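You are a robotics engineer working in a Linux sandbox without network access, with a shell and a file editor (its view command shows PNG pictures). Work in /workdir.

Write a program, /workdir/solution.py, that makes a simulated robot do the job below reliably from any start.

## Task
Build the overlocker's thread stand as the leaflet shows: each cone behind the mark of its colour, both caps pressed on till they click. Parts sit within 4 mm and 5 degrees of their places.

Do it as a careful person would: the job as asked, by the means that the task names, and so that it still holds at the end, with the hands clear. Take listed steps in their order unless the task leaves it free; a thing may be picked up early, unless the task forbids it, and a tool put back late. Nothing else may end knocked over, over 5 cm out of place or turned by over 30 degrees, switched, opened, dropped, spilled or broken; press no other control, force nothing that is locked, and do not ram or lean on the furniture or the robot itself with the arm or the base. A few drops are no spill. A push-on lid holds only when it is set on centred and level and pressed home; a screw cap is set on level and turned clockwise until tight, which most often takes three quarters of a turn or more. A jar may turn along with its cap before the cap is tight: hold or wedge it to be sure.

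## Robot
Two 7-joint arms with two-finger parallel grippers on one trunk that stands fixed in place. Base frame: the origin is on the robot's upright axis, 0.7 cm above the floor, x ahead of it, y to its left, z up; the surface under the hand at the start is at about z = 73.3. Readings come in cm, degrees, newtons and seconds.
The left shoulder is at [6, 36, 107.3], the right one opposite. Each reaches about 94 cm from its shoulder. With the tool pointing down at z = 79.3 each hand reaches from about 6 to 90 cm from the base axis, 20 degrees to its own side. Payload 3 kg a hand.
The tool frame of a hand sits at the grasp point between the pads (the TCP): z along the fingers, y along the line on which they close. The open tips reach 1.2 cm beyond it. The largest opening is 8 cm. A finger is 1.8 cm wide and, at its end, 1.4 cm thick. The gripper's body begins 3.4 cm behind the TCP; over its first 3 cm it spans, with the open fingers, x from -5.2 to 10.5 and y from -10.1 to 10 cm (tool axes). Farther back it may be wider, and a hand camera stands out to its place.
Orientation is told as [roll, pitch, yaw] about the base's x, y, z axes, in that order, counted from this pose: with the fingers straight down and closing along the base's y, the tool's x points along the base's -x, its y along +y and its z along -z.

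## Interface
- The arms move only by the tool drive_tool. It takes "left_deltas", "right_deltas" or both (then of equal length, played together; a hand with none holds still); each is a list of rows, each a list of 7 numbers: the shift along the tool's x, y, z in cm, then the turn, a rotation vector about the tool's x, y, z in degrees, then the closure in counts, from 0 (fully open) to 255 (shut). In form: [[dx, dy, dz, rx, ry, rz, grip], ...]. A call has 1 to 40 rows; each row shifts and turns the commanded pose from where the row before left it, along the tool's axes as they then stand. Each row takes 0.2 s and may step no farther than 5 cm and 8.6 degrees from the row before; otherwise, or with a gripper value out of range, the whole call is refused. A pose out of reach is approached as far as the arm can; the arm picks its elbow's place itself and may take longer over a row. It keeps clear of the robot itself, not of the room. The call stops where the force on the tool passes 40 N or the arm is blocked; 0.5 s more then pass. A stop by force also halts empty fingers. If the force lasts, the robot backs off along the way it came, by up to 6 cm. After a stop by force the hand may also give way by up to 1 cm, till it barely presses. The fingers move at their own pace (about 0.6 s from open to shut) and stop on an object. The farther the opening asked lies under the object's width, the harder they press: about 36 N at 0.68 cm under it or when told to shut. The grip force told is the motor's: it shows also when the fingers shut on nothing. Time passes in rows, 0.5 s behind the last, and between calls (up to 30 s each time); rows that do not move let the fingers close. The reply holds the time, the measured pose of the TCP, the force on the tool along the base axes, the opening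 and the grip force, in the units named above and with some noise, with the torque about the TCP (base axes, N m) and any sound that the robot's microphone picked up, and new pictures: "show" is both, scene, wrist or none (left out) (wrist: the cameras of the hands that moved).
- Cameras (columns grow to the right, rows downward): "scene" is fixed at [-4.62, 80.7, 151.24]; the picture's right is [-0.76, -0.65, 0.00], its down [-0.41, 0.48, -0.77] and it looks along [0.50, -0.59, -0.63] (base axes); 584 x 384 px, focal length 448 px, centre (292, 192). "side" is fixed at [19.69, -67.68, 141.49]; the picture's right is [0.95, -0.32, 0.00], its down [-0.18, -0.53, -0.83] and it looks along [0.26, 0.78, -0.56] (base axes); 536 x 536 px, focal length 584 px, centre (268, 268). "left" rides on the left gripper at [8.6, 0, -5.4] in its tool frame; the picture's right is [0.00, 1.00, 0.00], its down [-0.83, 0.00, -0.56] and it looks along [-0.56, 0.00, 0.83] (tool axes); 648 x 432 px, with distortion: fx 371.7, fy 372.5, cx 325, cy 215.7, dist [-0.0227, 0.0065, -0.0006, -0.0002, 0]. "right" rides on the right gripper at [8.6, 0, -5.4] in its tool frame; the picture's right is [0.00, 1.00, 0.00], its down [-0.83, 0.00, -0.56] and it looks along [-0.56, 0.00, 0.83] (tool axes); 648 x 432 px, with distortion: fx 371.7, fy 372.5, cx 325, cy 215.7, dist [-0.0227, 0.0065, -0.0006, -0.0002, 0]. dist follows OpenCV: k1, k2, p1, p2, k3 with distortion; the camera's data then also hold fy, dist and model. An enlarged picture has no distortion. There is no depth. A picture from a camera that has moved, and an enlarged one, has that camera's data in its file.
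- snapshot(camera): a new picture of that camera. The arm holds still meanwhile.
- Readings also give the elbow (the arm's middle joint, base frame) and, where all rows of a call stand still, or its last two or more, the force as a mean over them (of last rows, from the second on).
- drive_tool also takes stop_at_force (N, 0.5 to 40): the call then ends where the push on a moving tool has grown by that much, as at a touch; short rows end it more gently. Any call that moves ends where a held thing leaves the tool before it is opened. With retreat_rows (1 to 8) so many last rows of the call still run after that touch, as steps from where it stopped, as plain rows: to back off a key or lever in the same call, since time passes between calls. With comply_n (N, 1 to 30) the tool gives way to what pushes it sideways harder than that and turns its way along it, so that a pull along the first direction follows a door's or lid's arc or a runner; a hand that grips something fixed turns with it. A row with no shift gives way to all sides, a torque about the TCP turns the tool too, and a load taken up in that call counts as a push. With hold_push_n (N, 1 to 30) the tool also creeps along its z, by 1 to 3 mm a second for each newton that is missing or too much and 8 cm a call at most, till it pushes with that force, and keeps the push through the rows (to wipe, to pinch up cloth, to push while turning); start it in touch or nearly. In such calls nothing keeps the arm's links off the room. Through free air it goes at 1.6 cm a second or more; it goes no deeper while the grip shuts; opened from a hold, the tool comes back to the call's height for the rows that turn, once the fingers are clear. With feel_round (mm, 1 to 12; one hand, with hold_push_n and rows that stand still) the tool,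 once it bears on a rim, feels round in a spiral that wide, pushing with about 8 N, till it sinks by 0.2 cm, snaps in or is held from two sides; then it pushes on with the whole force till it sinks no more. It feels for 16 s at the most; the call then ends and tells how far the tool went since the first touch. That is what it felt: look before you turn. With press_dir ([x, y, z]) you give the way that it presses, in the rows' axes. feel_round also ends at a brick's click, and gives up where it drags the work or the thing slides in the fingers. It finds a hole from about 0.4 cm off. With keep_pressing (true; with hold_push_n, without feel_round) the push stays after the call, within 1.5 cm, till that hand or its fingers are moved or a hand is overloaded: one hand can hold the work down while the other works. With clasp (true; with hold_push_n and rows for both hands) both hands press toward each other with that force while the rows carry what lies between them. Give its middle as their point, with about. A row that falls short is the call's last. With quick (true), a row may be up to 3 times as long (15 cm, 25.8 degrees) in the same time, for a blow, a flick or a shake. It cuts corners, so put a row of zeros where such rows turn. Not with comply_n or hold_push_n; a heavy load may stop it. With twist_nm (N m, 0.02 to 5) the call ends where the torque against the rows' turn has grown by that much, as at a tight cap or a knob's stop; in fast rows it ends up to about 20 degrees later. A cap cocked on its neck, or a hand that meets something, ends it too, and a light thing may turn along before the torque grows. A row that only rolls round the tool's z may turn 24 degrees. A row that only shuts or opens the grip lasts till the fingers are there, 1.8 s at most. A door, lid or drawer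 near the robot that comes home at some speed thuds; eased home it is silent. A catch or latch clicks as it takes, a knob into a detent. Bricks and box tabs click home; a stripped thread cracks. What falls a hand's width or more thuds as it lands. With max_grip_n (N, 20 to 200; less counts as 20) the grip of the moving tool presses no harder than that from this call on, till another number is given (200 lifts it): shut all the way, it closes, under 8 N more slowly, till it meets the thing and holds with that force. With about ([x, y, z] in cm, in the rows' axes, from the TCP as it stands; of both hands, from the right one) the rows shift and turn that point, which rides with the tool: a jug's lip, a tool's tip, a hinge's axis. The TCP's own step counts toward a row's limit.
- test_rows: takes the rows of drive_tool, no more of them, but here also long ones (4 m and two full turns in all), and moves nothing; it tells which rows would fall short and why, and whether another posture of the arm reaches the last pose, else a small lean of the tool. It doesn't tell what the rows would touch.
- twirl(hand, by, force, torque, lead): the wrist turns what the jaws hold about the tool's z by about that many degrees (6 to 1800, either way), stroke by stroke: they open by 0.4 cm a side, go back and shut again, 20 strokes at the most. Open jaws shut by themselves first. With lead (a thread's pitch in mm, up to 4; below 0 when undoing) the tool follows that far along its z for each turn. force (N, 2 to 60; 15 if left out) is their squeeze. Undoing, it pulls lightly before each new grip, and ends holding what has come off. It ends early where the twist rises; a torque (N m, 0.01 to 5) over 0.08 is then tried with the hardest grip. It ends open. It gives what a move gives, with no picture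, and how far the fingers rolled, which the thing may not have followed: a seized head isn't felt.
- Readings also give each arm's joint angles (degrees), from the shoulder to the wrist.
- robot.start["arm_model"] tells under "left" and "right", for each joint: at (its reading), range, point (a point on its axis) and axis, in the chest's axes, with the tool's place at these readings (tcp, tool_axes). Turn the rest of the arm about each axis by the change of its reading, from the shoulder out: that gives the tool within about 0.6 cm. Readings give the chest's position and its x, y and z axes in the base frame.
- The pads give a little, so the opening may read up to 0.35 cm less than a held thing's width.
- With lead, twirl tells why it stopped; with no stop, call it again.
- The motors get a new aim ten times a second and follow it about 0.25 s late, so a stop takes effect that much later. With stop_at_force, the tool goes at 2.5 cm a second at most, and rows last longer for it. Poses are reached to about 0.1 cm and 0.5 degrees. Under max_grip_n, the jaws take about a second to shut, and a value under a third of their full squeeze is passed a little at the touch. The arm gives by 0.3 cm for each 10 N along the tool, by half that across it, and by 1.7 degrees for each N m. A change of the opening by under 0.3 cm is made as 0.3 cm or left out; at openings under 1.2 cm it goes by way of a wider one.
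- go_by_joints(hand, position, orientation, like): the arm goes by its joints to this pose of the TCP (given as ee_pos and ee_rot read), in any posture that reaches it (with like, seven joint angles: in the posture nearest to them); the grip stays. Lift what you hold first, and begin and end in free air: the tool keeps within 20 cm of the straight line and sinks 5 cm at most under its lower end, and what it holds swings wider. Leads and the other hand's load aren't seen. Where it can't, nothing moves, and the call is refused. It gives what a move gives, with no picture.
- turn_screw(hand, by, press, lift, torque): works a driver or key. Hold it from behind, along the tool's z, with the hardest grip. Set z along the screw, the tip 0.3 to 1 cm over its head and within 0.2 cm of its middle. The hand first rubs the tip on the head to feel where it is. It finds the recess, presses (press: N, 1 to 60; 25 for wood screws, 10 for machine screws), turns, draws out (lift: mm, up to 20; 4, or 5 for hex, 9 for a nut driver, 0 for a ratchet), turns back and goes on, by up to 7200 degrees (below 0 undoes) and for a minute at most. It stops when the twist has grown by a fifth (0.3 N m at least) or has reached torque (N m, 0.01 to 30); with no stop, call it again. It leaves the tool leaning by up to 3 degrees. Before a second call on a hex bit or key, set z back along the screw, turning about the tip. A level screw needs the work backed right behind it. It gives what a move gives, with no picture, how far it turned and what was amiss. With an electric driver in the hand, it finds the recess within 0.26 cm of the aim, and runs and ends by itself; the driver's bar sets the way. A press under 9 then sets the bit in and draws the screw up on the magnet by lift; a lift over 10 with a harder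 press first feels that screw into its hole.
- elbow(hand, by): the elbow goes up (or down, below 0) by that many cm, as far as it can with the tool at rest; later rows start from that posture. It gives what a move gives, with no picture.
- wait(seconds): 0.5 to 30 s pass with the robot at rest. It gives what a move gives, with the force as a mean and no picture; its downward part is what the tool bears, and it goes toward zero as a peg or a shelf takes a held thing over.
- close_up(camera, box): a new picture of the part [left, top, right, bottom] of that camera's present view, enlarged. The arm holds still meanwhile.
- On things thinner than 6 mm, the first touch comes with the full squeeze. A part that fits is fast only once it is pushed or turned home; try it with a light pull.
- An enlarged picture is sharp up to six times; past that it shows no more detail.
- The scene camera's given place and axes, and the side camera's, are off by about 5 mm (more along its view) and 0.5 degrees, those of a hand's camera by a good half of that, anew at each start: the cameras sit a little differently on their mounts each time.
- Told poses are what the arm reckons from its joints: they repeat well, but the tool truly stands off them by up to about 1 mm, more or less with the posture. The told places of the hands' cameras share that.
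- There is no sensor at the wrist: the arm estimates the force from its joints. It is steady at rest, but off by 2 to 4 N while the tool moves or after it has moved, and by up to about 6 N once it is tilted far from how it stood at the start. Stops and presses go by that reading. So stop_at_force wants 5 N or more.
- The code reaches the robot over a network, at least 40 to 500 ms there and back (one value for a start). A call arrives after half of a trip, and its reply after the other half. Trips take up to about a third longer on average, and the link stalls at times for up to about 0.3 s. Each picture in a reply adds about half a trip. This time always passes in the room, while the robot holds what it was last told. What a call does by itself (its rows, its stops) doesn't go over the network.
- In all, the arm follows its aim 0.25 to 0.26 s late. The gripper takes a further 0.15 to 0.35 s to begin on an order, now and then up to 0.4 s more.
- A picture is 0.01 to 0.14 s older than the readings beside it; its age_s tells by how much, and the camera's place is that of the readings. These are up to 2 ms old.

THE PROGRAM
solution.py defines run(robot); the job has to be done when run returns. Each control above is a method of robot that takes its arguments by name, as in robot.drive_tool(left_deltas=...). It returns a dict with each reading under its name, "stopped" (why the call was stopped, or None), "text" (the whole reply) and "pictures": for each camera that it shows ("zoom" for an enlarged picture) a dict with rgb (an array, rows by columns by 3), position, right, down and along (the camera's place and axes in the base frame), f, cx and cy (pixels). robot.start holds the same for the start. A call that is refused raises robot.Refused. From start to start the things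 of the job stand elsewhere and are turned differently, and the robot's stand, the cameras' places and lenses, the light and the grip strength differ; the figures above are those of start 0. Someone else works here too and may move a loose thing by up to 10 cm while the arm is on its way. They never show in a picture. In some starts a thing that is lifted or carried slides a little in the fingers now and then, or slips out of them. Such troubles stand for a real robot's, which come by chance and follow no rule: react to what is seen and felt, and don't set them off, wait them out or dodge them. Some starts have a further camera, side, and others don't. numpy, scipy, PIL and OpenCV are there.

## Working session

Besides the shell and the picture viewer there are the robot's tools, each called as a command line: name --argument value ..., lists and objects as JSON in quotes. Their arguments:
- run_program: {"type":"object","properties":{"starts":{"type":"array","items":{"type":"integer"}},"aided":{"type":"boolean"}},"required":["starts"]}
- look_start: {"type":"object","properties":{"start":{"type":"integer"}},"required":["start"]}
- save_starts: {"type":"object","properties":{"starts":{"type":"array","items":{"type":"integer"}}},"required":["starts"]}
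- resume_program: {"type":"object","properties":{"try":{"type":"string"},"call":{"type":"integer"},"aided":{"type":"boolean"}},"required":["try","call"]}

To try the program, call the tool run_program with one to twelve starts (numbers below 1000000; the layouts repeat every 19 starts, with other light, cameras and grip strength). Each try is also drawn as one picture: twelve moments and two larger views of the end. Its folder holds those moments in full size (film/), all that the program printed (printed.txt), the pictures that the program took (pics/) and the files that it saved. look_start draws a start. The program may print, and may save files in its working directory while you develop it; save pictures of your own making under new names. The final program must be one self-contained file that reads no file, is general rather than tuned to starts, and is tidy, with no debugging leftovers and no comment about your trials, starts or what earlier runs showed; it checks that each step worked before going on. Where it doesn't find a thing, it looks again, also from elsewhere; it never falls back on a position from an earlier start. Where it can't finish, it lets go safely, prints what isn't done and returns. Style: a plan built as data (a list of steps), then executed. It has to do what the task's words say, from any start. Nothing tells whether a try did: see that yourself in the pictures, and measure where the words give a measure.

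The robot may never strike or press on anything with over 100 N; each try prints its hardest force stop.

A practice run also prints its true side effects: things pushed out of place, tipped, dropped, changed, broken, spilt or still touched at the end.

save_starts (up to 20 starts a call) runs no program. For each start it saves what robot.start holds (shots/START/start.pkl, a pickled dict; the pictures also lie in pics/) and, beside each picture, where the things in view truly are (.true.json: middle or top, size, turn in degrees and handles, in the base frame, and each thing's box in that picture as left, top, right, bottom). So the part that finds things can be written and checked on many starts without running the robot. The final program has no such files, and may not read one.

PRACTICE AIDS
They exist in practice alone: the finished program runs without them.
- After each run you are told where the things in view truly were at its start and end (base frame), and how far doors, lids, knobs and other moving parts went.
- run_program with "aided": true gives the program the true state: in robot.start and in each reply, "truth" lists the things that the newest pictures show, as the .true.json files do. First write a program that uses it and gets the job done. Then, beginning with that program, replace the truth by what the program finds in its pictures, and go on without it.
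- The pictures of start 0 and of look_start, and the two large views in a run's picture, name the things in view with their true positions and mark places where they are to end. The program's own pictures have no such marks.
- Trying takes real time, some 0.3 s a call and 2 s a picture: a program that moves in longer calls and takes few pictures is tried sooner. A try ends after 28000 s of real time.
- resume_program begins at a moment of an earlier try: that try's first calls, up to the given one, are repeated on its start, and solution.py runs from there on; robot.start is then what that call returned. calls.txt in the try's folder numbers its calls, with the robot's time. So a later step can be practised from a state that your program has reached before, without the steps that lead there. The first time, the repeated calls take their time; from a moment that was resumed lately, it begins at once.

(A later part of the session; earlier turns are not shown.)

View /workdir/v/a.png

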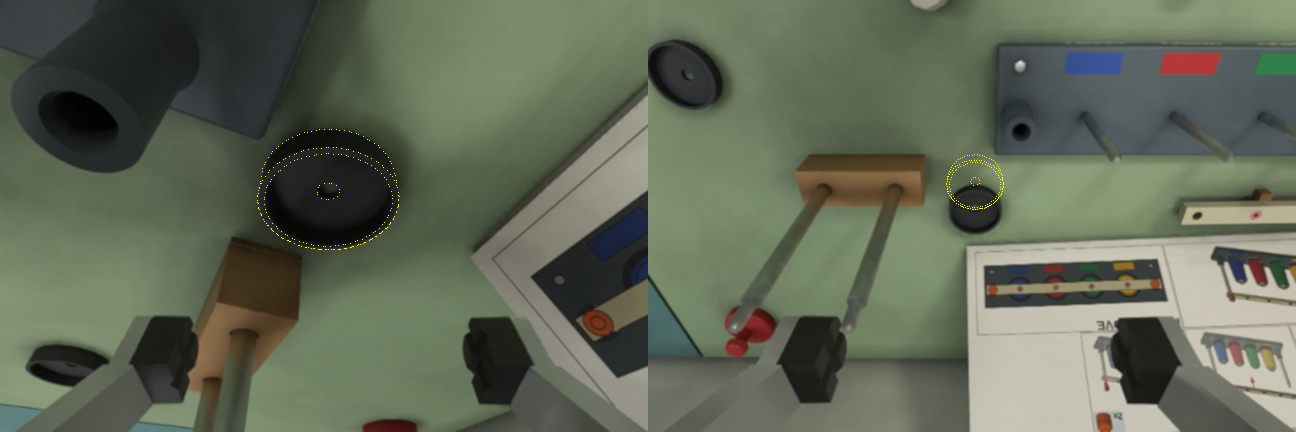

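```bash
cd /workdir && ls && grep -n "def measure_resting" -A45 src/8_job.py
```

```text
an1.py
arm0.py
base.py
build.py
cal0.py
cal1.pkl
cal1.py
cands.pkl
col.py
cov.py
dry.py
e1.py
e2.py
e3.py
e4.py
e5.py
e6.py
e7.py
ed.py
ends.py
leaf.py
lib.py
lint.py
lst.py
meas.py
mont.py
off.py
old
pd.py
pics
qf.py
qs.py
rep.py
runs
shots
solution.py
src
src_dev
start0
t1.py
t10.py
t11.py
t12.py
t13.py
t14.py
t15.py
t16.py
t17.py
t18.py
t19.py
t2.py
t20.py
t21.py
t22.py
t23.py
t24.py
t25.py
t26.py
t27.py
t28.py
t29.py
t3.py
t30.py
t31.py
t32.py
t33.py
t34.py
t35.py
t4.py
t5.py
t6.py
t7.py
t8.py
t9.py
v
322:    def measure_resting(view, part):
323-        """The pose of a loose part from near by, or None if it isn't where it was."""
324-        kind = part.kind
325-        if kind is RAIL:
326-            frame = level([*view.tool.p[:2], part.pose.p[2]], Pose(R=part.pose.R[:, [1, 2, 0]]).heading)
327-            changes = grid(span(0.7, 0.08), span(0.7, 0.08), [0], [0], [0], span(1, 0.5))
328-            pose, _ = search(kind.shape, [view], part.pose, frame, changes, 0.08)
329-            pose, support = refine(kind.shape, [view], pose, frame, (0.5, 0.5, 0.1, 0, 0, 1))
330-        else:
331-            pose, support = fit_resting([view], kind, part.pose, 0.7)
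332-            other_way = Part(*part.sort, *fit_resting([view], kind, part.flipped().pose, 0.7))
333-            if part.tilt < 6 and other_way.score > support + 0.1 and \
334-                    evidence(kind.shape, [view], other_way) > evidence(kind.shape, [view], replace(part, pose=pose)):
335-                return None
336-            if kind is not MAST and colour_share(view, kind, part.colour, pose)[0] < 0.25:
337-                support -= 0.3
338-        return pose if support > (0.32 if kind in (MAST, RAIL) else 0.42) else None
339-
340-    def take(self, grasp):
341-        arm, part = grasp.arm, grasp.part
342-        kind = part.kind
343-        self.tried.append(grasp.tool)
344-        self.travel(arm, grasp.tool.shifted(UP * HOVER))
345-        view = arm.look()
346-        pose = self.measure_resting(view, part)
347-        if pose is not None and self.room.read_newcomers(view):
348-            raise Trouble(f"something near the {kind.name} has been moved")
349-        self.room.loose.remove(part)
350-        if pose is None:
351-            raise Lost(f"the {kind.name} isn't where it was", part)
352-        tool = pose * part.pose.inverse() * grasp.tool
353-        arm.opening = grasp.opening
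354-        arm.settle(tool.shifted(UP * (kind.slack + 2)), 0.1, 2.0)
355-        if arm.lower([(tool.p[2], 0.5)], TOUCH_FORCE) and arm.pose.p[2] > tool.p[2] + 0.3:
356-            raise Lost(f"the hand met something on its way down to the {kind.name}", part)
357-        arm.set_opening(0)
358-        if not kind.widths[0] < arm.width < grasp.opening - 0.4:
359-            arm.set_opening(grasp.opening)
360-            raise Lost(f"the fingers didn't close on the {kind.name}", part)
361-        grip = arm.pose.inverse() * pose
362-        if kind is not RAIL:
363-            grip.p[1] = 0.0
364-        arm.held = Part(kind, part.colour, grip)
365-        arm.rise(3.5, 0.7)
366-
367-    def awkwardness(self, part, points):
```

```bash
cd /workdir && cat build.py && ls runs | tr '\n' ' ' | cut -c1-3000; echo; grep -h "measure_resting" runs/*/printed.txt | grep -i rail | head -100 | cut -c1-150
```

```text
#!/usr/bin/env python3
import glob,sys
s=''.join(open(f).read() for f in sorted(glob.glob('src/*.py'))).rstrip()+'\n'
open('lib.py','w').write(s)
for a in sys.argv[1:]: s+='\n\n'+open(f'src_dev/{a}.py').read()
open('solution.py','w').write(s)
002_start0 003_start0 004_start1 004_start2 004_start26 004_start3 004_start4 004_start5 004_start6 004_start7 004_start8 005_start0 006_start0 007_start1 007_start2 007_start3 007_start4 007_start5 007_start6 007_start7 007_start8 008_start19 008_start24 008_start27 009_start1 009_start24 009_start3 009_start4 009_start6 010_start38 010_start39 010_start40 010_start41 010_start42 010_start43 010_start44 010_start45 010_start46 011_start41 011_start43 012_start57 012_start58 012_start59 012_start60 012_start61 012_start62 013_start63 013_start64 013_start65 013_start76 013_start77 013_start78 014_start10 014_start11 014_start12 014_start13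 014_start9 015_start10 015_start11 015_start9 017_start10 017_start11 017_start9 021_start14 021_start15 021_start16 021_start17 021_start18 022_start1901 022_start1902 022_start1903 022_start1905 022_start1912 022_start1913 022_start1914 022_start1915 022_start1916 022_start1917 022_start1918 022_start3806 
```

```bash
cd /workdir && wc -l src/*.py && cat src/8_job.py | sed -n 1,330p
```

```text
   19 src/0_head.py
   94 src/1_geometry.py
  263 src/2_pictures.py
  116 src/3_things.py
  252 src/4_finding.py
  274 src/5_arm.py
  204 src/6_room.py
   35 src/7_plan.py
  677 src/8_job.py
 1934 total
# ---------------------------------------------------------------- doing it

HOVER = 6.0                 # the hand takes its last look at a part from so far above its grasp
ROUTE_GAP = 2.2
SHOVE = 5.5
TOUCH_FORCE = 9.0
ATTEMPTS = 14
MAST_SUPPORT = 0.35         # the share of its edges that shows where a mast stands
PITCHES = (0, 12, -12, 24, -24, 34, -34, 42, 50)
# How much wider than a part the fingers open, and how far askew of it they close.
SQUARE_FITS = ((1.5, 0), (0.7, 0))
SKEW_FITS = ((2.6, 25), (2.6, -25), (3.2, 45), (3.2, -45), (2.0, 90))
# Where to aim after a miss: along the camera's line of sight first, which it judges least well.
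AIM_OFFSETS = [(0, 0, 0), (0, 0, 0), (0.2, 0, 0), (-0.2, 0, 0), (0, 0.15, 0), (0, -0.15, 0), (0.4, 0, 0), (-0.4, 0, 0)]


@dataclass(eq=False)
class Grasp:
    arm: Arm
    part: Part
    tool: Pose
    opening: float
    cost: float


def upright_frame(tool):
    """A level frame at the TCP, with y along the line on which the fingers close."""
    return level(tool.p, lean_and_yaw(tool.R)[1])


class Builder:
    def __init__(self, robot):
        self.link = Link(robot)
        self.arms = [Arm(self.link, side) for side in ("left", "right")]
        self.room = None
        self.tried = []         # the tool's poses that have been used in the present step

    # ------------------------------------------------------------ getting about

    def clear_heights(self, arm, line):
        """For each pose of the line, the least height at which the arm and its load are clear of the room."""
        room, points = self.room, self.room.points()
        lowest = 4 - (Pose(R=arm.pose.R) * arm.held.pose)(SKINS[arm.held.kind])[:, 2].min() if arm.held else 16
        heights, gaps = np.zeros(len(line)), np.full(len(line), -np.inf)
        for z in room.table_z + np.arange(lowest, 50, 2.0):
            blocked = np.flatnonzero(gaps < ROUTE_GAP)
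            if not len(blocked):
                break
            poses = [line[i].at_height(z) for i in blocked]
            for i, pose, joints in zip(blocked, poses, arm.linkage.solve(poses)[0]):
                gap = room.clearance(arm, [pose], joints[None], arm.width, points, arm.held)
                if gap > gaps[i] or gaps[i] < 0:
                    heights[i], gaps[i] = z, gap
        return heights

    def cross_to(self, arm, goal):
        """Goes up, across and down to the goal; a load is carried slowly and no higher than it has to be."""
        step = 2.0 if arm.held else 4.5
        route = line = [arm.command] + arm.linkage.sweep(arm.command, goal, step)
        if arm.held:
            line = line if arm.held.kind is RAIL else self.room.round_the_front(line)
            heights = self.clear_heights(arm, line)
            route = [pose.at_height(heights[max(i - 1, 0):i + 3].max())
                     for i in range(len(line) - 1) for pose in line[i:i + 2]]
            route = route[:1] + [b for a, b in zip(route, route[1:]) if a.R is not b.R or a.p[2] != b.p[2]]
        elif self.room is not None:
            height = self.clear_heights(arm, line).max()
            route = [pose.at_height(max(pose.p[2], height)) for pose in line]
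        arm.move([(pose, step + 0.3) for pose in route[:1] + route + route[-1:] + [goal, goal]])

    def park(self, arm):
        if norm(arm.pose.p - arm.parking.p) > 3:
            self.cross_to(arm, arm.parking)
            if abs(arm.swivel - PARKED_JOINTS[2]) > 25:
                arm.raise_elbow()

    def travel(self, arm, goal):
        """Goes to the goal with the other arm out of the way, and by way of a rest if the elbow has drifted."""
        self.park(next(other for other in self.arms if other is not arm))
        if abs(arm.swivel) > 50 and not arm.held:
            self.park(arm)
        self.cross_to(arm, goal)

    def cheapest(self, arm, poses, costs, rises, opening, points, least_gap=0.25, shifts=()):
        """The pose of least cost among those from which the arm can rise and shift so far, clear of the room."""
        stacks = [[pose.shifted(by) for by in (*shifts, *np.outer(rises, UP))] for pose in poses]
        joints, strain = arm.linkage.solve([pose for stack in stacks for pose in stack])
        joints, costs = joints.reshape(len(poses), -1, 7), costs + strain.reshape(len(poses), -1).max(1)
        costs += [2 * sum(map(pose.is_like, self.tried)) for pose in poses]
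        best, best_cost = None, np.inf
        for i in np.argsort(costs):
            if costs[i] >= best_cost:
                break
            gap = self.room.clearance(arm, stacks[i], joints[i], opening, points)
            cost = costs[i] + 2 * max(least_gap + 1.2 - gap, 0) ** 2
            if gap > least_gap and cost < best_cost:
                best, best_cost = poses[i], cost
        return best, best_cost

    def look_at(self, arms, point, distance, pitch, yaw):
        """A picture of the point from about that distance and direction, or None if no arm gets there."""
        changes, points = grid((0, 6, -6), span(30, 10), span(40, 20)), self.room.points()
        costs, poses = abs(changes) @ [0.1, 0.06, 0.03], []
        around = points[points[:, 2] > point[2] + 3] - point
        for n, (farther, steeper, turned) in enumerate(changes):
            R = tool_axes(0, pitch + steeper, yaw + turned)
            poses.append(Pose(point - R @ CAMERA([0, -0.1 * distance, distance + farther]), R))
            in_the_way = norm(np.cross(around, unit(poses[-1](CAMERA.p) - point)), axis=1) < 1.5
            costs[n] += min(max(in_the_way.sum() - 30, 0) / 20, 3)
        options = [(*self.cheapest(arm, poses, costs + (norm(arm.pose.p - arm.parking.p) < 3), [0], FULL_OPENING,
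                                   points, 2.5), arm) for arm in arms]
        pose, _, arm = min(options, key=lambda option: option[1])
        if pose is None:
            return None
        self.travel(arm, pose)
        return arm.look()

    # ------------------------------------------------------------ looking round

    def find_the_stand(self):
        chest_z = self.arms[0].linkage.shoulder[2]
        for x, y in ((58, 15), (55, -5), (60, 35), (45, 15), (55, -25), (45, -10)):
            arm = self.arms[0 if y > 0 else 1]
            self.travel(arm, Pose([x, y, chest_z + 9], tool_axes(0, 20, 0)))
            view = arm.look()
            stand, marks = find_stand(view, view.pose.p[2] - 50)
            if stand is not None:
                return Room(stand, marks)
        raise Trouble("the stand is nowhere to be seen")

    def overview(self, arm):
        """Pictures of this arm's half of the table, from high up."""
        stand = self.room.stand
        for x, y in ((-10, 8), (12, 8), (16, 40), (-10, 40)):
            view = self.look_at([arm], stand([x, arm.sign * y, 0]), 50, 25, stand.heading)
            if view is not None:
                yield view

    def calibrate_camera(self, arm, views):
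        """Corrects the camera's mount and colours; returns all its pictures so corrected."""
        stand = self.room.stand
        sights = [(28, -5, -10), (28, 25, -30), (28, 5, 55), (28, 5, -100), (34, 15, 20), (34, 15, -60), (24, 10, 0)]
        for n, (distance, pitch, yaw) in enumerate(sights, 1):
            view = self.look_at([arm], stand([-2, 0, 0]), distance, pitch, stand.heading + arm.sign * yaw)
            views = views + [view] * (view is not None)
            pose, mount = calibrate(stand, views) if n >= 4 else (None, None)
            if pose is not None:
                arm.stand, arm.mount = pose, mount
                arm.tint = np.median([view.balance() for view in views], 0)
                for view in views:
                    view.pose = view.told * mount
                    view.balance(arm.tint)
                return views
        raise Trouble(f"the {arm.side} camera doesn't get a clear sight of the stand")

    def survey(self):
        """Finds the stand and the parts, and returns the plan."""
        room = self.room = self.find_the_stand()
        left, right = self.arms
        left_views, right_views = list(self.overview(left)), list(self.overview(right))
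        room.read_fixtures(left_views + right_views)
        views = self.calibrate_camera(right, right_views) + self.calibrate_camera(left, left_views)
        room.stand = level((left.stand.p + right.stand.p) / 2, (left.stand.heading + right.stand.heading) / 2)
        plan = make_plan(room.marks)
        wanted = Counter(step.sort for step in plan)
        room.read_fixtures(views)
        room.read_parts(views, wanted)
        for (kind, colour), count in wanted.items():
            while len(room.parts(kind, colour)) < count and self.look_for(kind, colour):
                pass
        room.read_clutter(views)
        return plan

    def views_over(self, place):
        room = self.room
        for distance, pitch, yaw in ((36, 30, 0), (48, 15, 70), (48, 15, -70)):
            yield self.look_at(self.arms, np.r_[place[:2], room.table_z], distance, pitch, room.stand.heading + yaw)

    def views_round(self, point, distance):
        views = [self.look_at(self.arms, point, distance, pitch, self.room.stand.heading + yaw)
                 for pitch, yaw in ((5, 60), (45, 0), (5, -60))]
        return list(filter(None, views))

    def examine(self, kind, colour, view, blob):
        """Measures what shows as this blob from more sides. Returns it if it is such a part, and a new one."""
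        views = self.views_round(view.on_level(blob.mean(0), self.room.table_z + 2), 34 if kind in (MAST, RAIL) else 24)
        part = fit_any_way([view] + views, kind, colour, blob, self.room.table_z)
        known = [other.centre for other in self.room.known_parts() if other.kind is kind]
        return part if part and all(norm(part.centre - centre) > 0.8 for centre in known) else None

    def look_for_upright_mast(self, near):
        """Looks for one more mast on its foot near that place, then in the block."""
        room, known = self.room, len(self.room.parts(MAST, "steel"))
        if near is not None:
            guess = Part(MAST, "steel", Pose([*near[:2], room.stand.p[2] if room.on_plate(near) else room.table_z]))
            if not room.in_block(guess):
                room.loose.append(guess)
                views = self.views_round(guess.pose(UP * 6), 36)
                room.loose.remove(guess)
                mast = Part(*guess.sort, *fit_resting(list(map(room.unexplained, views)), MAST, guess.pose, 2.5))
                if mast.score > 0.55:
                    room.loose.append(mast)
                    return mast
        if room.block is not None:
            masts = room.read_block(self.views_round(room.block(UP * 6), 36), MAST_SUPPORT)
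            if len(room.parts(MAST, "steel")) > known:
                return masts[0]
        return None

    def look_for(self, kind, colour, near=None):
        """Looks for one more part of that sort, lying any way: near that place first, then all over."""
        def unlikelihood(patch):
            pixels, place = patch
            return (1 if near is None else 4 + norm((place - near)[:2])) ** 2 / len(pixels)

        room = self.room
        mast = kind is MAST and self.look_for_upright_mast(near)
        if mast:
            return mast
        nearby = [] if near is None else self.views_over(near)
        all_over = map(self.views_over, room.stand(grid((-14, 8), (0, 35, -35), [0])))
        passed = []
        for view in filter(None, itertools.chain(nearby, *map(self.overview, self.arms), *all_over)):
            blobs = room.unexplained(view).blobs(colour, room.table_z + 2, kind.areas[0], 2 * kind.areas[1])
            spots = [view.on_level(blob.mean(0), room.table_z + 2) for blob in blobs]
            for blob, spot in sorted(zip(blobs, spots), key=unlikelihood):
                if not room.on_table(spot) or sum(norm(spot - other) < 3 for other in passed) >= 2:
                    continue
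                passed.append(spot)
                part = self.examine(kind, colour, view, blob)
                if part is not None:
                    room.loose.append(part)
                    return part
        return None

    # ------------------------------------------------------------ choosing a grasp

    @staticmethod
    def release_rise(step, grip):
        """How far over its seat a part is let go, so that the palm stays clear of the pins."""
        if step.finish != "slide":
            return 0.0
        palm = grip.inverse()(grid((-2.2, 2.2), [0], [-3.4]))[:, 2].min()
        return max(0.0, PIN_HEIGHT + 0.45 - palm - step.seat)

    def choose_seat_pose(self, arm, step, tool, part):
        """The best pose for the tool that holds the part like this to have it on its seat, and its cost."""
        grip = tool.inverse() * part.pose
        spacing, yaw = (180, lean_and_yaw(tool.R)[1]) if step.kind is RAIL else (15, arm.stand.heading)
        poses = [arm.stand * level([0, step.y, step.seat], angle) * grip.inverse() for angle in range(0, 360, spacing)]
        askew = np.array([wrapped(lean_and_yaw(pose.R)[1] - yaw) for pose in poses])
        rises = np.linspace(self.release_rise(step, grip), step.depth + 3 + step.kind.slack, 4)
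        opening = step.kind.widths[1] + 0.7
        return self.cheapest(arm, poses, (askew / 60) ** 2, rises, opening, self.room.points(part), 0.1)

    def grasp_poses(self, part, pitch, opening, skew):
        """The ways to take the part across its axis, or askew by so much, with this pitch, and their costs."""
        kind, pose = part.kind, part.pose
        hold = np.interp(part.tilt, (10, 90, 170), kind.hold_at)
        if kind is RAIL:
            across = min(pose.R[:, 0], pose.axis, key=lambda side: abs(side[2]))
            ways = [(pose([0, y, hold]), sign * across, abs(y) / 2) for y in span(15, 0.75) for sign in (1, -1)]
        else:
            first = unit(np.cross(pose.axis, UP) + [1e-9, 0, 0])
            sides = [turn(pose.axis * angle) @ first for angle in range(0, 360, 10)]
            holds = np.r_[hold, np.arange(2.3, kind.height - 2, 1.4)] if 30 < part.tilt < 150 else [hold]
            ways = [(pose(UP * at), turn(UP * skew) @ side, 8 * abs(side[2]) + abs(at - hold) / 2 + abs(skew) / 10)
                    for side in sides if abs(side[2]) < 0.4 for at in holds]
        # A hand that sets a part upright leans farther with its camera on top than with the camera below.
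        handiest = [0.27 * (part.tilt > 30), 0, -1]
        poses, costs = [], []
        for point, side, cost in ways:
            down = unit(side[2] * side - UP)
            R = np.c_[np.cross(side, down), side, down] @ turn([0, pitch, 0])
            floor = self.room.floor_under(point + np.outer((-0.5, 0.5), side * (opening + 2)))
            z = max(point[2], floor + tips_depth(R, opening) + 0.17)
            poses.append(Pose(point, R).at_height(z))
            skin = (poses[-1].inverse() * pose)(SKINS[kind])
            cost += angle_between(R @ handiest, pose.axis) / 15 + 3 * max(0.8 - box_distance(skin, HAND_BOXES), 0)
            costs.append(cost if z < point[2] + 1.3 and box_distance(skin, hand_boxes(opening)) > 0.15 else np.inf)
        return poses, np.array(costs)

    def choose_grasp(self, parts, step=None, fits=SQUARE_FITS, ignored=()):
        """The easiest way to take one of the parts; with a step, such that the same arm can set it on."""
        best = None
        for (spare, skew), pitch, arm in itertools.product(fits, PITCHES, self.arms):
            seat_cost = None
            for part in parts:
                cost = 4 * max(0.7 - part.score, 0) - self.room.stand.inverse()(part.centre)[1] / 10 + 5 * (spare < 1)
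                opening = min(2 * part.kind.radius + spare, FULL_OPENING)
                poses, costs = self.grasp_poses(part, pitch, opening, skew)
                if cost + costs.min() + (seat_cost or 0) >= (best.cost if best else np.inf):
                    continue
                twists = np.array([arm.linkage.polar(pose)[3] for pose in poses])
                tool, grasp_cost = self.cheapest(arm, poses, costs + (twists / 150) ** 2, (0, 2, 4, HOVER, 12),
                                                 opening, self.room.points(part, *ignored), min(spare / 6, 0.25))
                if tool is None:
                    continue
                if step and (seat_cost is None or part.kind is MAST):
                    _, seat_cost = self.choose_seat_pose(arm, step, tool, part)
                cost += grasp_cost + (seat_cost or 0)
                if cost < (best.cost if best else np.inf):
                    best = Grasp(arm, part, tool, opening, cost)
        return best

    def choose_obstacle(self, part):
        """The grasp for a neighbour that has to be put aside before a hand gets at the part."""
        near = self.room.neighbours(part)
        if not near or not self.choose_grasp([part], ignored=near):
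            return None
        groups = [group for count in range(len(near)) for group in itertools.combinations(near, count + 1)]
        best, best_cost = None, np.inf
        for group in groups:
            grasp = self.choose_grasp([part], ignored=group)
            if grasp and grasp.cost + 3 * len(group) < best_cost:
                best, best_cost = group, grasp.cost + 3 * len(group)
        return self.choose_grasp(best)

    # ------------------------------------------------------------ taking a part and putting it down

    @staticmethod
    def measure_resting(view, part):
        """The pose of a loose part from near by, or None if it isn't where it was."""
        kind = part.kind
        if kind is RAIL:
            frame = level([*view.tool.p[:2], part.pose.p[2]], Pose(R=part.pose.R[:, [1, 2, 0]]).heading)
            changes = grid(span(0.7, 0.08), span(0.7, 0.08), [0], [0], [0], span(1, 0.5))
            pose, _ = search(kind.shape, [view], part.pose, frame, changes, 0.08)
            pose, support = refine(kind.shape, [view], pose, frame, (0.5, 0.5, 0.1, 0, 0, 1))
        else:
```

```bash
cd /workdir && sed -n 366,680p src/8_job.py
```

```text
    def awkwardness(self, part, points):
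        """A cost for a part that lies such that no hand can take it from its head's side and set it upright."""
        if not 80 < part.tilt < 100 or part.kind is DISH:
            return 0.0
        x, y, _ = part.pose.axis
        tool = Pose(part.pose(UP * part.kind.hold_at[1]) + UP, tool_axes(0, 42, np.degrees(np.arctan2(y, x))))
        opening = 2 * part.kind.radius + 1.5
        return min(8, *(self.cheapest(arm, [tool], 0, (0, HOVER), opening, points, 1.0)[1] for arm in self.arms))

    def resting_poses(self, held, spots, spot_costs):
        """The tool's poses that bring the held part to rest on these spots, and their costs."""
        axis, opening = held.pose.axis, held.kind.widths[1] + 1
        hinge = unit(np.cross(axis, [0.02, 0, -1]))
        poses, costs = [], []
        for rank, tilt in enumerate(held.kind.tilts):
            tilt = tilt if held.kind is MAST else min(tilt, angle_between(axis, -UP))
            lean = swing(TOOL_DOWN @ turn(hinge * tilt) @ axis, UP) @ TOOL_DOWN
            body = (Pose(R=lean) * held.pose)(held.kind.shape.points)
            height = max(-body[:, 2].min(), tips_depth(lean, opening) + 0.15, 0.5 - (BODY_CORNERS @ lean[2]).min())
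            cost = rank + 2 * (height + body[:, 2].min())
            for (spot, spot_cost), yaw in itertools.product(zip(spots, spot_costs), range(0, 360, 30)):
                about = level(spot, self.room.stand.heading + yaw)
                poses.append(about * Pose([*-body[:, :2].mean(0), height], lean))
                costs.append(cost + spot_cost)
        return poses, np.array(costs)

    def put_down(self, arm, step):
        """Puts the held part near its seat, or aside if it isn't the step's, as upright as the grip allows."""
        room, held = self.room, arm.held
        points, near = room.points(), [-14, step.y, 0] if held.sort == step.sort else [-6, 52 * arm.sign, 0]
        poses, costs = self.resting_poses(held, *room.free_spots(room.stand(near), arm.linkage.shoulder))
        skin = SKINS[held.kind]
        crowded = [box_distance((pose * held.pose).inverse()(points), np.array([[skin.min(0), skin.max(0)]])) < 1.5
                   or not room.on_table((pose * held.pose)(skin[::7])).all() for pose in poses]
        costs += [np.inf if bad else self.awkwardness(held.moved(pose), points) for pose, bad in zip(poses, crowded)]
        tool, _ = self.cheapest(arm, poses, costs, (0, 4, 10), arm.width + 1.2, points)
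        if tool is None:
            raise Trouble(f"there is no room to put the {held.kind.name} down")
        self.tried.append(tool)
        self.travel(arm, tool.shifted(UP * (2 + held.kind.slack)))
        if held.kind is MAST and held.moved(tool).tilt < 10:
            self.inspect_load(arm)
            tool = self.righted(arm, (tool * held.pose).p - 0.3 * UP)
            arm.settle(tool.at_height(arm.pose.p[2]), 0.15)
        arm.lower([(tool.p[2] + 0.8, 0.5), (tool.p[2], 0.15)], TOUCH_FORCE)
        arm.held = None
        arm.set_opening(arm.width + 1.2)
        raise Lost(f"the {held.kind.name} is put down on a free spot", held.moved(arm.pose))

    def shoves(self, part):
        """The best way for each arm and direction to push the part with shut fingers: tool, cost, arm, direction."""
        room = self.room
        skin, points = part.pose(SKINS[part.kind]), room.points(part)
        in_the_way = cKDTree(points[points[:, 2] > max(skin[:, 2].min() + 0.5, part.centre[2] - 0.5)])
        tall = cKDTree(points[points[:, 2] > room.table_z + 4.5, :2])
        leans = grid((0, 20, -20, 40, 55), range(0, 360, 30))
        for way in ring(1, 0, 16) @ room.stand.R.T:
            gap = np.mean([min(in_the_way.query(skin + way * far)[0].min(), 3) for far in (1, 2, 3, 4, 6)])
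            elbow_room = min(tall.query((part.centre + 2.5 * SHOVE * way)[:2])[0], 12)
            start = part.centre + way * (((skin - part.centre) @ way).min() - 2.3) + 0.5 * UP
            floor = room.floor_under([start, start + way * SHOVE])
            turns = [tool_axes(0, pitch, room.stand.heading + yaw) for pitch, yaw in leans]
            poses = [Pose(start - R[:, 2], R).at_height(max(start[2], floor + tips_depth(R, 0) + 0.17)) for R in turns]
            clear = [box_distance(pose.inverse()(skin), hand_boxes(0)) > 0.2 for pose in poses]
            costs = np.where(clear, abs(leans[:, 0]) / 20 - 4 * gap - elbow_room / 3, np.inf)
            for arm in self.arms * bool(room.on_table(part.centre + 2 * SHOVE * way)):
                yield *self.cheapest(arm, poses, costs, (0, 2, 4, HOVER, 12), 0, points, 0.15,
                                     np.outer((1, 0.7, 0.35), SHOVE * way)), arm, way

    def shove(self, part):
        """Pushes a part that no hand can take into the open, if there is a way to."""
        tool, _, arm, way = min(self.shoves(part), key=lambda option: option[1], default=[None] * 4)
        if tool is None:
            return
        self.tried.append(tool)
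        arm.opening = 0
        self.travel(arm, tool.shifted(UP * HOVER))
        arm.lower([(tool.p[2], 0.5)], TOUCH_FORCE)
        start = arm.command
        arm.drive([(start.shifted(SHOVE * way), 0.3)], stop_at_force=TOUCH_FORCE)
        arm.move([(start, 1.0)])
        self.room.loose.remove(part)
        raise Lost(f"the {part.kind.name} is pushed into the open", part.moved(Pose(SHOVE * way)))

    # ------------------------------------------------------------ setting a part on

    @staticmethod
    def measure_grip(arm, views):
        """Finds how the held part sits in the fingers; if it has moved, most likely it slid down."""
        held, frame = arm.held, upright_frame(arm.pose)
        shape, before = held.kind.shape, arm.pose * held.pose
        slides = np.arange(-1.5 - held.kind.slack, 1.0, 0.06)
        tries = [(grid([0], [0], span(0.12, 0.06), [0], [0], [0]), 0.003, 0.0),
                 (grid([0], [0], slides, [0], span(3, 1), [0]), 0.003, 0.04),
                 (grid(span(0.6, 0.15), [0], slides[::2], [0], span(21, 3), [0]), 0.1, 0.2)]
        best, best_support = before, 0.45
        for changes, play, handicap in tries:
            if best_support > 0.85 - handicap:
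                break
            pose, _ = search(shape, views, before, frame, changes, 0.08)
            pose, support = refine(shape, views, pose, frame, (play, 0.03, 0.2, 0.1, 1.0, 0.3), (6, 4, 3, 2, 2))
            if support - handicap > best_support:
                best, best_support = pose, support - handicap
        held.pose = arm.pose.inverse() * best
        return best_support

    def measure_stand(self, arm, views):
        """The stand's pose as this arm sees it from where it is."""
        solids = self.room.part_solids() + [(arm.pose * arm.held.pose)(SKINS[arm.held.kind])]
        pose, support = refine(STAND, [view.without(solids) for view in views], arm.stand,
                               Pose([*arm.pose.p[:2], arm.stand.p[2]]), (0.1, 0.1, 0.03, 0, 0, 0.05), (5, 4, 3, 2))
        return pose if support > 0.5 and norm(pose.p - arm.stand.p) < 0.35 else arm.stand

    def inspect_load(self, arm):
        """Looks how the held part sits in the fingers, and returns the pictures."""
        views, part = [arm.look()], arm.pose * arm.held.pose
        if arm.held.kind is MAST:
            views.append(arm.look_closer(views[0], part(grid((-1.5, 1.5), (-1.5, 1.5), (-2, 2.5)))))
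        self.measure_grip(arm, views)
        return views

    @staticmethod
    def righted(arm, place):
        """The tool's pose with the held part upright on that place."""
        part = arm.pose * arm.held.pose
        return Pose(place, swing(part.axis, UP) @ part.R) * arm.held.pose.inverse()

    def aim(self, arm, step):
        """Looks at the held part and at its seat; returns the tool's pose with the part home."""
        seat = self.measure_stand(arm, self.inspect_load(arm)) * Pose([0, step.y, step.seat])
        if step.kind is not RAIL:
            return self.righted(arm, seat.p)
        way_round = 180 * round(wrapped((arm.pose * arm.held.pose).heading - seat.heading) / 180)
        return seat * level([0, 0, 0], way_round) * arm.held.pose.inverse()

    @staticmethod
    def close_in(arm, entry):
        """Brings the held part to just above its entry. If it touches on the way, it has slid down unseen."""
        z = entry.p[2] + 0.7
        arm.settle(entry.at_height(max(z, arm.pose.p[2])), 0.15)
        if arm.pose.p[2] > z + 0.15 and arm.lower([(z, 0.5)], TOUCH_FORCE):
            arm.held = arm.held.moved(Pose((entry.p[2] - arm.pose.p[2]) * arm.pose.R[2]))
            arm.rise(0.7, 0.7)

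    def thread_on(self, arm, step, home):
        """Lowers the held part onto its pin or into its socket; after a miss it lifts it and aims anew."""
        # How far a mast has slid hardly shows, so it counts as in once it stops well below the socket's rim.
        leeway = step.depth - 0.8 if step.kind is MAST else 0.45
        for offset in AIM_OFFSETS:
            self.close_in(arm, home.shifted(UP * step.depth))
            home = self.aim(arm, step)
            entry, end = home.p[2] + step.depth, home.p[2] + self.release_rise(step, arm.held.pose)
            arm.settle(home.shifted(upright_frame(home).R @ offset).at_height(entry + 0.35), point=arm.held.pose.p)
            beyond = 0.0 if step.finish == "slide" else 0.3
            arm.lower([(entry - 0.5, 0.12), (end + 0.4, 0.5), (end - beyond, 0.12)], TOUCH_FORCE)
            if end + 0.45 < arm.pose.p[2] < entry - 1.2:
                arm.lower([(end, 0.2)], 2 * TOUCH_FORCE, comply_n=5)
            if arm.pose.p[2] > end + leeway:
                end += self.aim(arm, step).p[2] - home.p[2]
            if arm.pose.p[2] < end + leeway:
                return
            arm.rise(max(entry - arm.pose.p[2], 0) + 0.7, 0.7)
        raise Trouble(f"the {step.kind.name} doesn't go on")

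    def set_on(self, arm, step):
        home, _ = self.choose_seat_pose(arm, step, arm.pose, arm.held.moved(arm.pose))
        if home is None:
            raise Trouble(f"the {arm.side} arm doesn't get the {step.kind.name} to its seat")
        self.travel(arm, home.shifted(UP * (step.depth + 2 + step.kind.slack)))
        self.link.sounds = ""
        self.thread_on(arm, step, self.aim(arm, step))
        part, arm.held = arm.held.moved(arm.pose), None
        arm.set_opening(arm.width + 1.2)
        arm.rise(HOVER)
        arm.set_opening(FULL_OPENING)
        if not self.check_seated(arm, step):
            raise Lost(f"the {step.kind.name} isn't on its seat", part)

    def seated_in(self, view, step):
        """The step's part on its seat, if the picture shows it there."""
        kind, seat = step.kind, self.room.stand * Pose([0, step.y, step.seat])
        frame = seat.shifted(UP * kind.height / 2)
        changes = grid(span(0.1, 0.1), span(0.1, 0.1), np.arange(-0.3, step.depth, 0.1), [0], [0], [0])
        pose, _ = search(kind.shape, [view], seat, frame, changes, 0.1)
        pose, support = refine(kind.shape, [view], pose, frame, (0.01, 0.01, 0.2, 0.5, 0.5, 0.1))
        coloured = kind in (MAST, RAIL) or colour_share(view, kind, step.colour, pose)[0] > 0.2
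        if support > (0.45 if coloured else 0.65) and pose.p[2] - seat.p[2] < 0.5:
            return Part(kind, step.colour, seat)
        return None

    def check_seated(self, arm, step):
        """Looks whether the step's part is on its seat, from here and if need be from elsewhere."""
        stand = self.room.stand
        middle = stand([0, step.y, step.seat + step.kind.height / 2])
        others = (self.look_at(self.arms, middle, 24, 0, stand.heading + yaw) for yaw in (35, -35))
        for view in filter(None, itertools.chain([arm.look()], others)):
            part = self.seated_in(view, step)
            if part is not None:
                self.room.mounted[step] = part
                return True
        return False

    def press_home(self, step):
        """Presses on the top of a cap with the shut fingers till it clicks."""
        cap = self.room.mounted[step]
        options = []
        for arm in self.arms:
            ways = grid((0, -12, 12, -24), range(-180, 180, 15))
            top = arm.stand([0, step.y, step.seat + cap.kind.height])
            poses = [Pose(top, tool_axes(0, pitch, yaw)) * Pose([0, 0, -1.2]) for pitch, yaw in ways]
            costs = abs(ways[:, 0]) / 4 + [norm(turn_of(pose.R @ arm.pose.R.T)) / 90 + norm(top - arm.pose.p) / 30
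                                           for pose in poses]
            options.append((*self.cheapest(arm, poses, costs, (0, 4), 0, self.room.points(cap), 0.1), arm))
        tool, _, arm = min(options, key=lambda option: option[1])
        if tool is None:
            raise Trouble("no hand gets over the cap")
        arm.opening = 0
        self.travel(arm, tool.shifted(UP * 2))
        arm.settle(tool.shifted(UP * 1.5), 0.1)
        arm.lower([(tool.p[2] - 0.5, 0.25)], TOUCH_FORCE)
        arm.drive([(arm.command, 1.0)] * 14, hold_push_n=30, press_dir=(-arm.pose.R[2]).round(3).tolist())
        arm.rise(HOVER, 3.1)
        arm.set_opening(FULL_OPENING)

    # ------------------------------------------------------------ carrying out a step

    def clicked(self):
        return any(sound in self.link.sounds for sound in ("snap", "click"))

    def attempt(self, step, stray):
        """Sets a part on, the stray one first; where that can't be done, it lays the part or a neighbour elsewhere."""
        if not self.room.parts(*step.sort) and not any(self.look_for(*step.sort) for _ in range(2)):
            raise Missing(f"no {step.kind.name} is to be seen")
        parts = [stray] if stray in self.room.loose else self.room.parts(*step.sort)
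        direct = self.choose_grasp([part for part in parts if part.tilt < 6 or part.kind is MAST], step)
        grasp = direct or self.choose_grasp(parts) or self.choose_obstacle(parts[0]) \
            or self.choose_grasp(parts, fits=SKEW_FITS)
        if grasp is None:
            self.shove(parts[0])
            grasp = self.choose_grasp(self.room.neighbours(parts[0])[:1])
        if grasp is None:
            self.room.loose.remove(parts[0])
            raise Lost(f"no hand gets at the {step.kind.name}", parts[0])
        self.take(grasp)
        if direct:
            self.set_on(grasp.arm, step)
        else:
            self.put_down(grasp.arm, step)

    def free_hands(self, step):
        """Leaves both hands empty, open and above the parts."""
        for arm in self.arms:
            if arm.held:
                self.put_down(arm, step)
            if arm.opening < FULL_OPENING:
                arm.rise(HOVER)
                arm.set_opening(FULL_OPENING)

    def find_again(self, step, lost):
        """Looks for a lost part, first on the step's seat if it was over that. Returns it if it lies loose."""
        arm = min(self.arms, key=lambda arm: norm(arm.pose.p - lost.centre))
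        over_seat = lost.sort == step.sort and norm((lost.centre - arm.stand([0, step.y, 0]))[:2]) < 2
        if over_seat and self.check_seated(arm, step):
            return None
        return self.look_for(*lost.sort, lost.centre)

    def carry_out(self, step):
        """True once the step is done."""
        lost = stray = None
        self.tried = []
        for _ in range(ATTEMPTS):
            try:
                self.free_hands(step)
                if lost:
                    found = self.find_again(step, lost)
                    stray, lost = found if lost.sort == step.sort else stray, None
                if step not in self.room.mounted:
                    self.attempt(step, stray)
                if step.finish == "click" and not self.clicked():
                    self.press_home(step)
                    if not self.clicked():
                        raise Trouble("the cap didn't click")
                return True
            except Trouble as trouble:
                print(f"{step.name}: {trouble}")
                if isinstance(trouble, Missing):
                    break
                lost = trouble.part if isinstance(trouble, Lost) else lost
        return False

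    def withdraw(self, step):
        for _ in range(3):
            with suppress(Trouble):
                self.free_hands(step)
                for arm in self.arms:
                    self.park(arm)
                return


def run(robot):
    builder = Builder(robot)
    try:
        plan = builder.survey()
    except Trouble as trouble:
        print(f"Nothing is done: {trouble}")
        return
    for done, step in enumerate(plan):
        if not builder.carry_out(step):
            print("Not done:", ", ".join(left.name for left in plan[done:]))
            break
    builder.withdraw(step)
```

```bash
cd /workdir && cat src_dev/debug.py | head -90; ls runs/022_start1914 | head; head -c 1500 runs/022_start1914/printed.txt
```

```text
import pickle, time, traceback
np.set_printoptions(precision=2, suppress=True, linewidth=200)
DBG = {"n": 0, "truth": None, "img": 0, "log": open("log.txt", "w"), "fits": []}
NAMES = {"dish": "cone dish", "adapter": "cone adapter", "cone": "overlock cone", "mast": "stand mast", "rail": "thread guide rail", "cap": "mast cap"}
def print(*a):
    if not str(a[0]).startswith(("@", "   #")): a = ("@ !!",) + a
    DBG["log"].write(" ".join(str(x) for x in a) + "\n"); DBG["log"].flush()
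def vs_truth(kind, pose):
    c = pose(UP * kind.height / 2)
    ts = [t for t in DBG["truth"] or [] if t["name"] == NAMES[kind.name]]
    s = f"tilt {angle_between(pose.axis, UP):.1f}"
    if not ts: return s
    t = min(ts, key=lambda t: norm(c - t["centre"]))
    DBG["near"] = t["centre"]
    return s + f" err {c - t['centre']} truetilt {t['tilt']}"
def draw(tag, views, items):
    for view in views:
        im = np.ascontiguousarray(view.rgb[..., ::-1].astype(np.uint8))
        for (shape, pose), col in zip(items, [(0, 255, 255), (255, 0, 255), (0, 0, 255)] * 9):
            if pose is None: continue
            for p in view.project(pose(shape.edges(view, pose)[0])): im[int(p[1] + .5), int(p[0] + .5)] = col
        cv2.imwrite(f"d{getattr(view, 'n', DBG['n']):03d}_{tag}.jpg", im, [cv2.IMWRITE_JPEG_QUALITY, 92])
def wrap(cls, name):
    def deco(f):
        old = getattr(cls, name)
        if isinstance(cls.__dict__[name], staticmethod): plain = old; old = lambda self, *a, **k: plain(*a, **k)
        setattr(cls, name, lambda self, *a, **k: f(old, self, *a, **k))
    return deco
def P(p): return p and (p.p, p.R)
def state(b):
    r = b.room
    return r and dict(stand=P(r.stand), marks=r.marks, leaflet=P(r.leaflet), block=P(r.block), edges=r.edges, clutter=r.clutter, loose=[(p.kind.name, p.colour, P(p.pose), p.score) for p in r.loose],
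                mounted=[(s.name, P(p.pose)) for s, p in r.mounted.items()], arms=[(P(a.stand), a.held and (a.held.kind.name, a.held.colour, P(a.held.pose))) for a in b.arms],
                readings={k: v for k, v in {**b.link.robot.start, **b.link.readings}.items() if k not in ("pictures", "text", "truth")})
@wrap(Builder, "__init__")
def _(old, self, robot): old(self, robot); DBG["b"] = self
USUAL = ("left_", "right_", "chest", "time_s", "text", "truth", "pictures", "stopped", "taken")
@wrap(Link, "call")
def _(old, self, name, **k):
    r = old(self, name, **k); DBG["n"] += 1
    if r.get("truth"): DBG["truth"] = r["truth"]
    if "left_ee_pos" in r:
        s = "left" if "left_deltas" in k or k.get("hand") == "left" else "right"
        extra = {a: b for a, b in r.items() if not a.startswith(USUAL) and "joints allow" not in a and "mean" not in a}
        opts = {a: b for a, b in k.items() if "deltas" not in a}
        print(f"   #{DBG['n']} {r['time_s']} {s[0]}{len(k.get(s + '_deltas', []))}", opts or "", r[s + "_ee_pos"], r[s + "_ee_rot"], "F", r[s + "_wrist_force"], "w", r[s + "_gripper_width"], r[s + "_finger_force"],
              "q", [round(q) for q in r[s + "_joint angles"]], "STOP " + r["stopped"] if r["stopped"] else "", extra or "")
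    return r
@wrap(Arm, "view_of")
def _(old, self, picture):
    v = old(self, picture); v.n = DBG["n"]
    meta = {k: x for k, x in picture.items() if k != "rgb"}
    pickle.dump(dict(png=cv2.imencode(".png", picture["rgb"])[1], meta=meta, tool=(v.tool.p, v.tool.R), mount=(self.mount.p, self.mount.R), tint=self.tint, width=self.width, side=self.side,
                     truth=DBG["truth"], state=state(DBG["b"]), held=self.held and (self.held.kind.name, self.held.colour, self.held.pose.p, self.held.pose.R), stand=getattr(self, "stand", None) and (self.stand.p, self.stand.R)), open(f"v{v.n:03d}.pkl", "wb"))
    return v
@wrap(Builder, "survey")
def _(old, self):
    plan = old(self); r = self.room
    print("@ stand", r.stand.p, r.stand.heading, r.marks, "edges", r.edges.ravel(), "clutter", len(r.clutter), "L-R", self.arms[0].stand.p - self.arms[1].stand.p, "leaflet", r.leaflet and r.stand.inverse()(r.leaflet.p))
    for p in r.loose: print("@  ", p.kind.name, p.colour, round(p.score, 2), vs_truth(p.kind, p.pose))
    return plan
@wrap(Builder, "examine")
def _(old, self, kind, colour, view, blob):
    n = DBG["n"]; p = old(self, kind, colour, view, blob); pickle.dump(blob, open(f"blob{n:03d}.pkl", "wb"))
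    print("@ examine", kind.name, colour, f"v{view.n} from {n} to {DBG['n']}", p and (p.centre, round(p.score, 2), vs_truth(kind, p.pose))); return p
@wrap(Builder, "carry_out")
def _(old, self, step):
    print("@ ===", step.name, f"cpu {time.process_time():.0f}"); r = old(self, step); print("@ result", step.name, r); return r
@wrap(Builder, "take")
def _(old, self, g):
    print("@ take", g.arm.side, g.part.kind.name, g.part.centre, f"tilt {g.part.tilt:.0f} open {g.opening:.1f}", "lean,yaw", lean_and_yaw(g.tool.R)[0] @ upright_frame(g.tool).R, round(lean_and_yaw(g.tool.R)[1]), f"cost {g.cost:.1f}"); return old(self, g)
_refine = refine
def refine(*a, **k):
    r = _refine(*a, **k); DBG["last"] = r; DBG["fits"].append(r); return r
@wrap(Builder, "measure_resting")
def _(old, self, view, part, *a):
    DBG["fits"] = []; pose = old(self, view, part, *a); DBG["last"] = DBG["fits"][0]; draw("rest", [view], [(part.kind.shape, DBG["last"][0])])
    print("@ resting", part.kind.name, f"v{view.n} sup {DBG['last'][1]:.2f}", pose is not None, vs_truth(part.kind, DBG["last"][0]), "moved", DBG["last"][0].p - part.pose.p); return pose
@wrap(Builder, "measure_grip")
def _(old, self, arm, views, *a):
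    r = old(self, arm, views, *a); h = arm.held; draw("grip", views, [(h.kind.shape, arm.pose * h.pose)])
    print("@ grip", h.kind.name, f"v{views[0].n} sup {r:.2f}", "foot", h.pose.p, "axis", np.degrees(h.pose.axis[:2]), vs_truth(h.kind, arm.pose * h.pose), "true-in-tool", DBG.get("near") is not None and arm.pose.inverse()(DBG["near"])); return r
@wrap(Builder, "measure_stand")
def _(old, self, arm, views):
    p = old(self, arm, views); print(f"@ stand sup {DBG['last'][1]:.2f}", DBG["last"][0].p - arm.stand.p, round(p.heading - arm.stand.heading, 2)); return p
@wrap(Builder, "seated_in")
def _(old, self, view, step):
    r = old(self, view, step); p, s = DBG["last"]
    print("@ seated", step.kind.name, r is not None, f"v{DBG['n']} sup {s:.2f}", "col", step.kind in (MAST, RAIL) or round(colour_share(view, step.kind, step.colour, p)[0], 2), "local", self.room.stand.inverse()(p.p) - [0, step.y, step.seat], vs_truth(step.kind, p)); return r
_run = run
blob103.pkl
blob124.pkl
blob147.pkl
blob250.pkl
blob356.pkl
blob414.pkl
blob430.pkl
calls.txt
d039_rest.jpg
d045_grip.jpg
```

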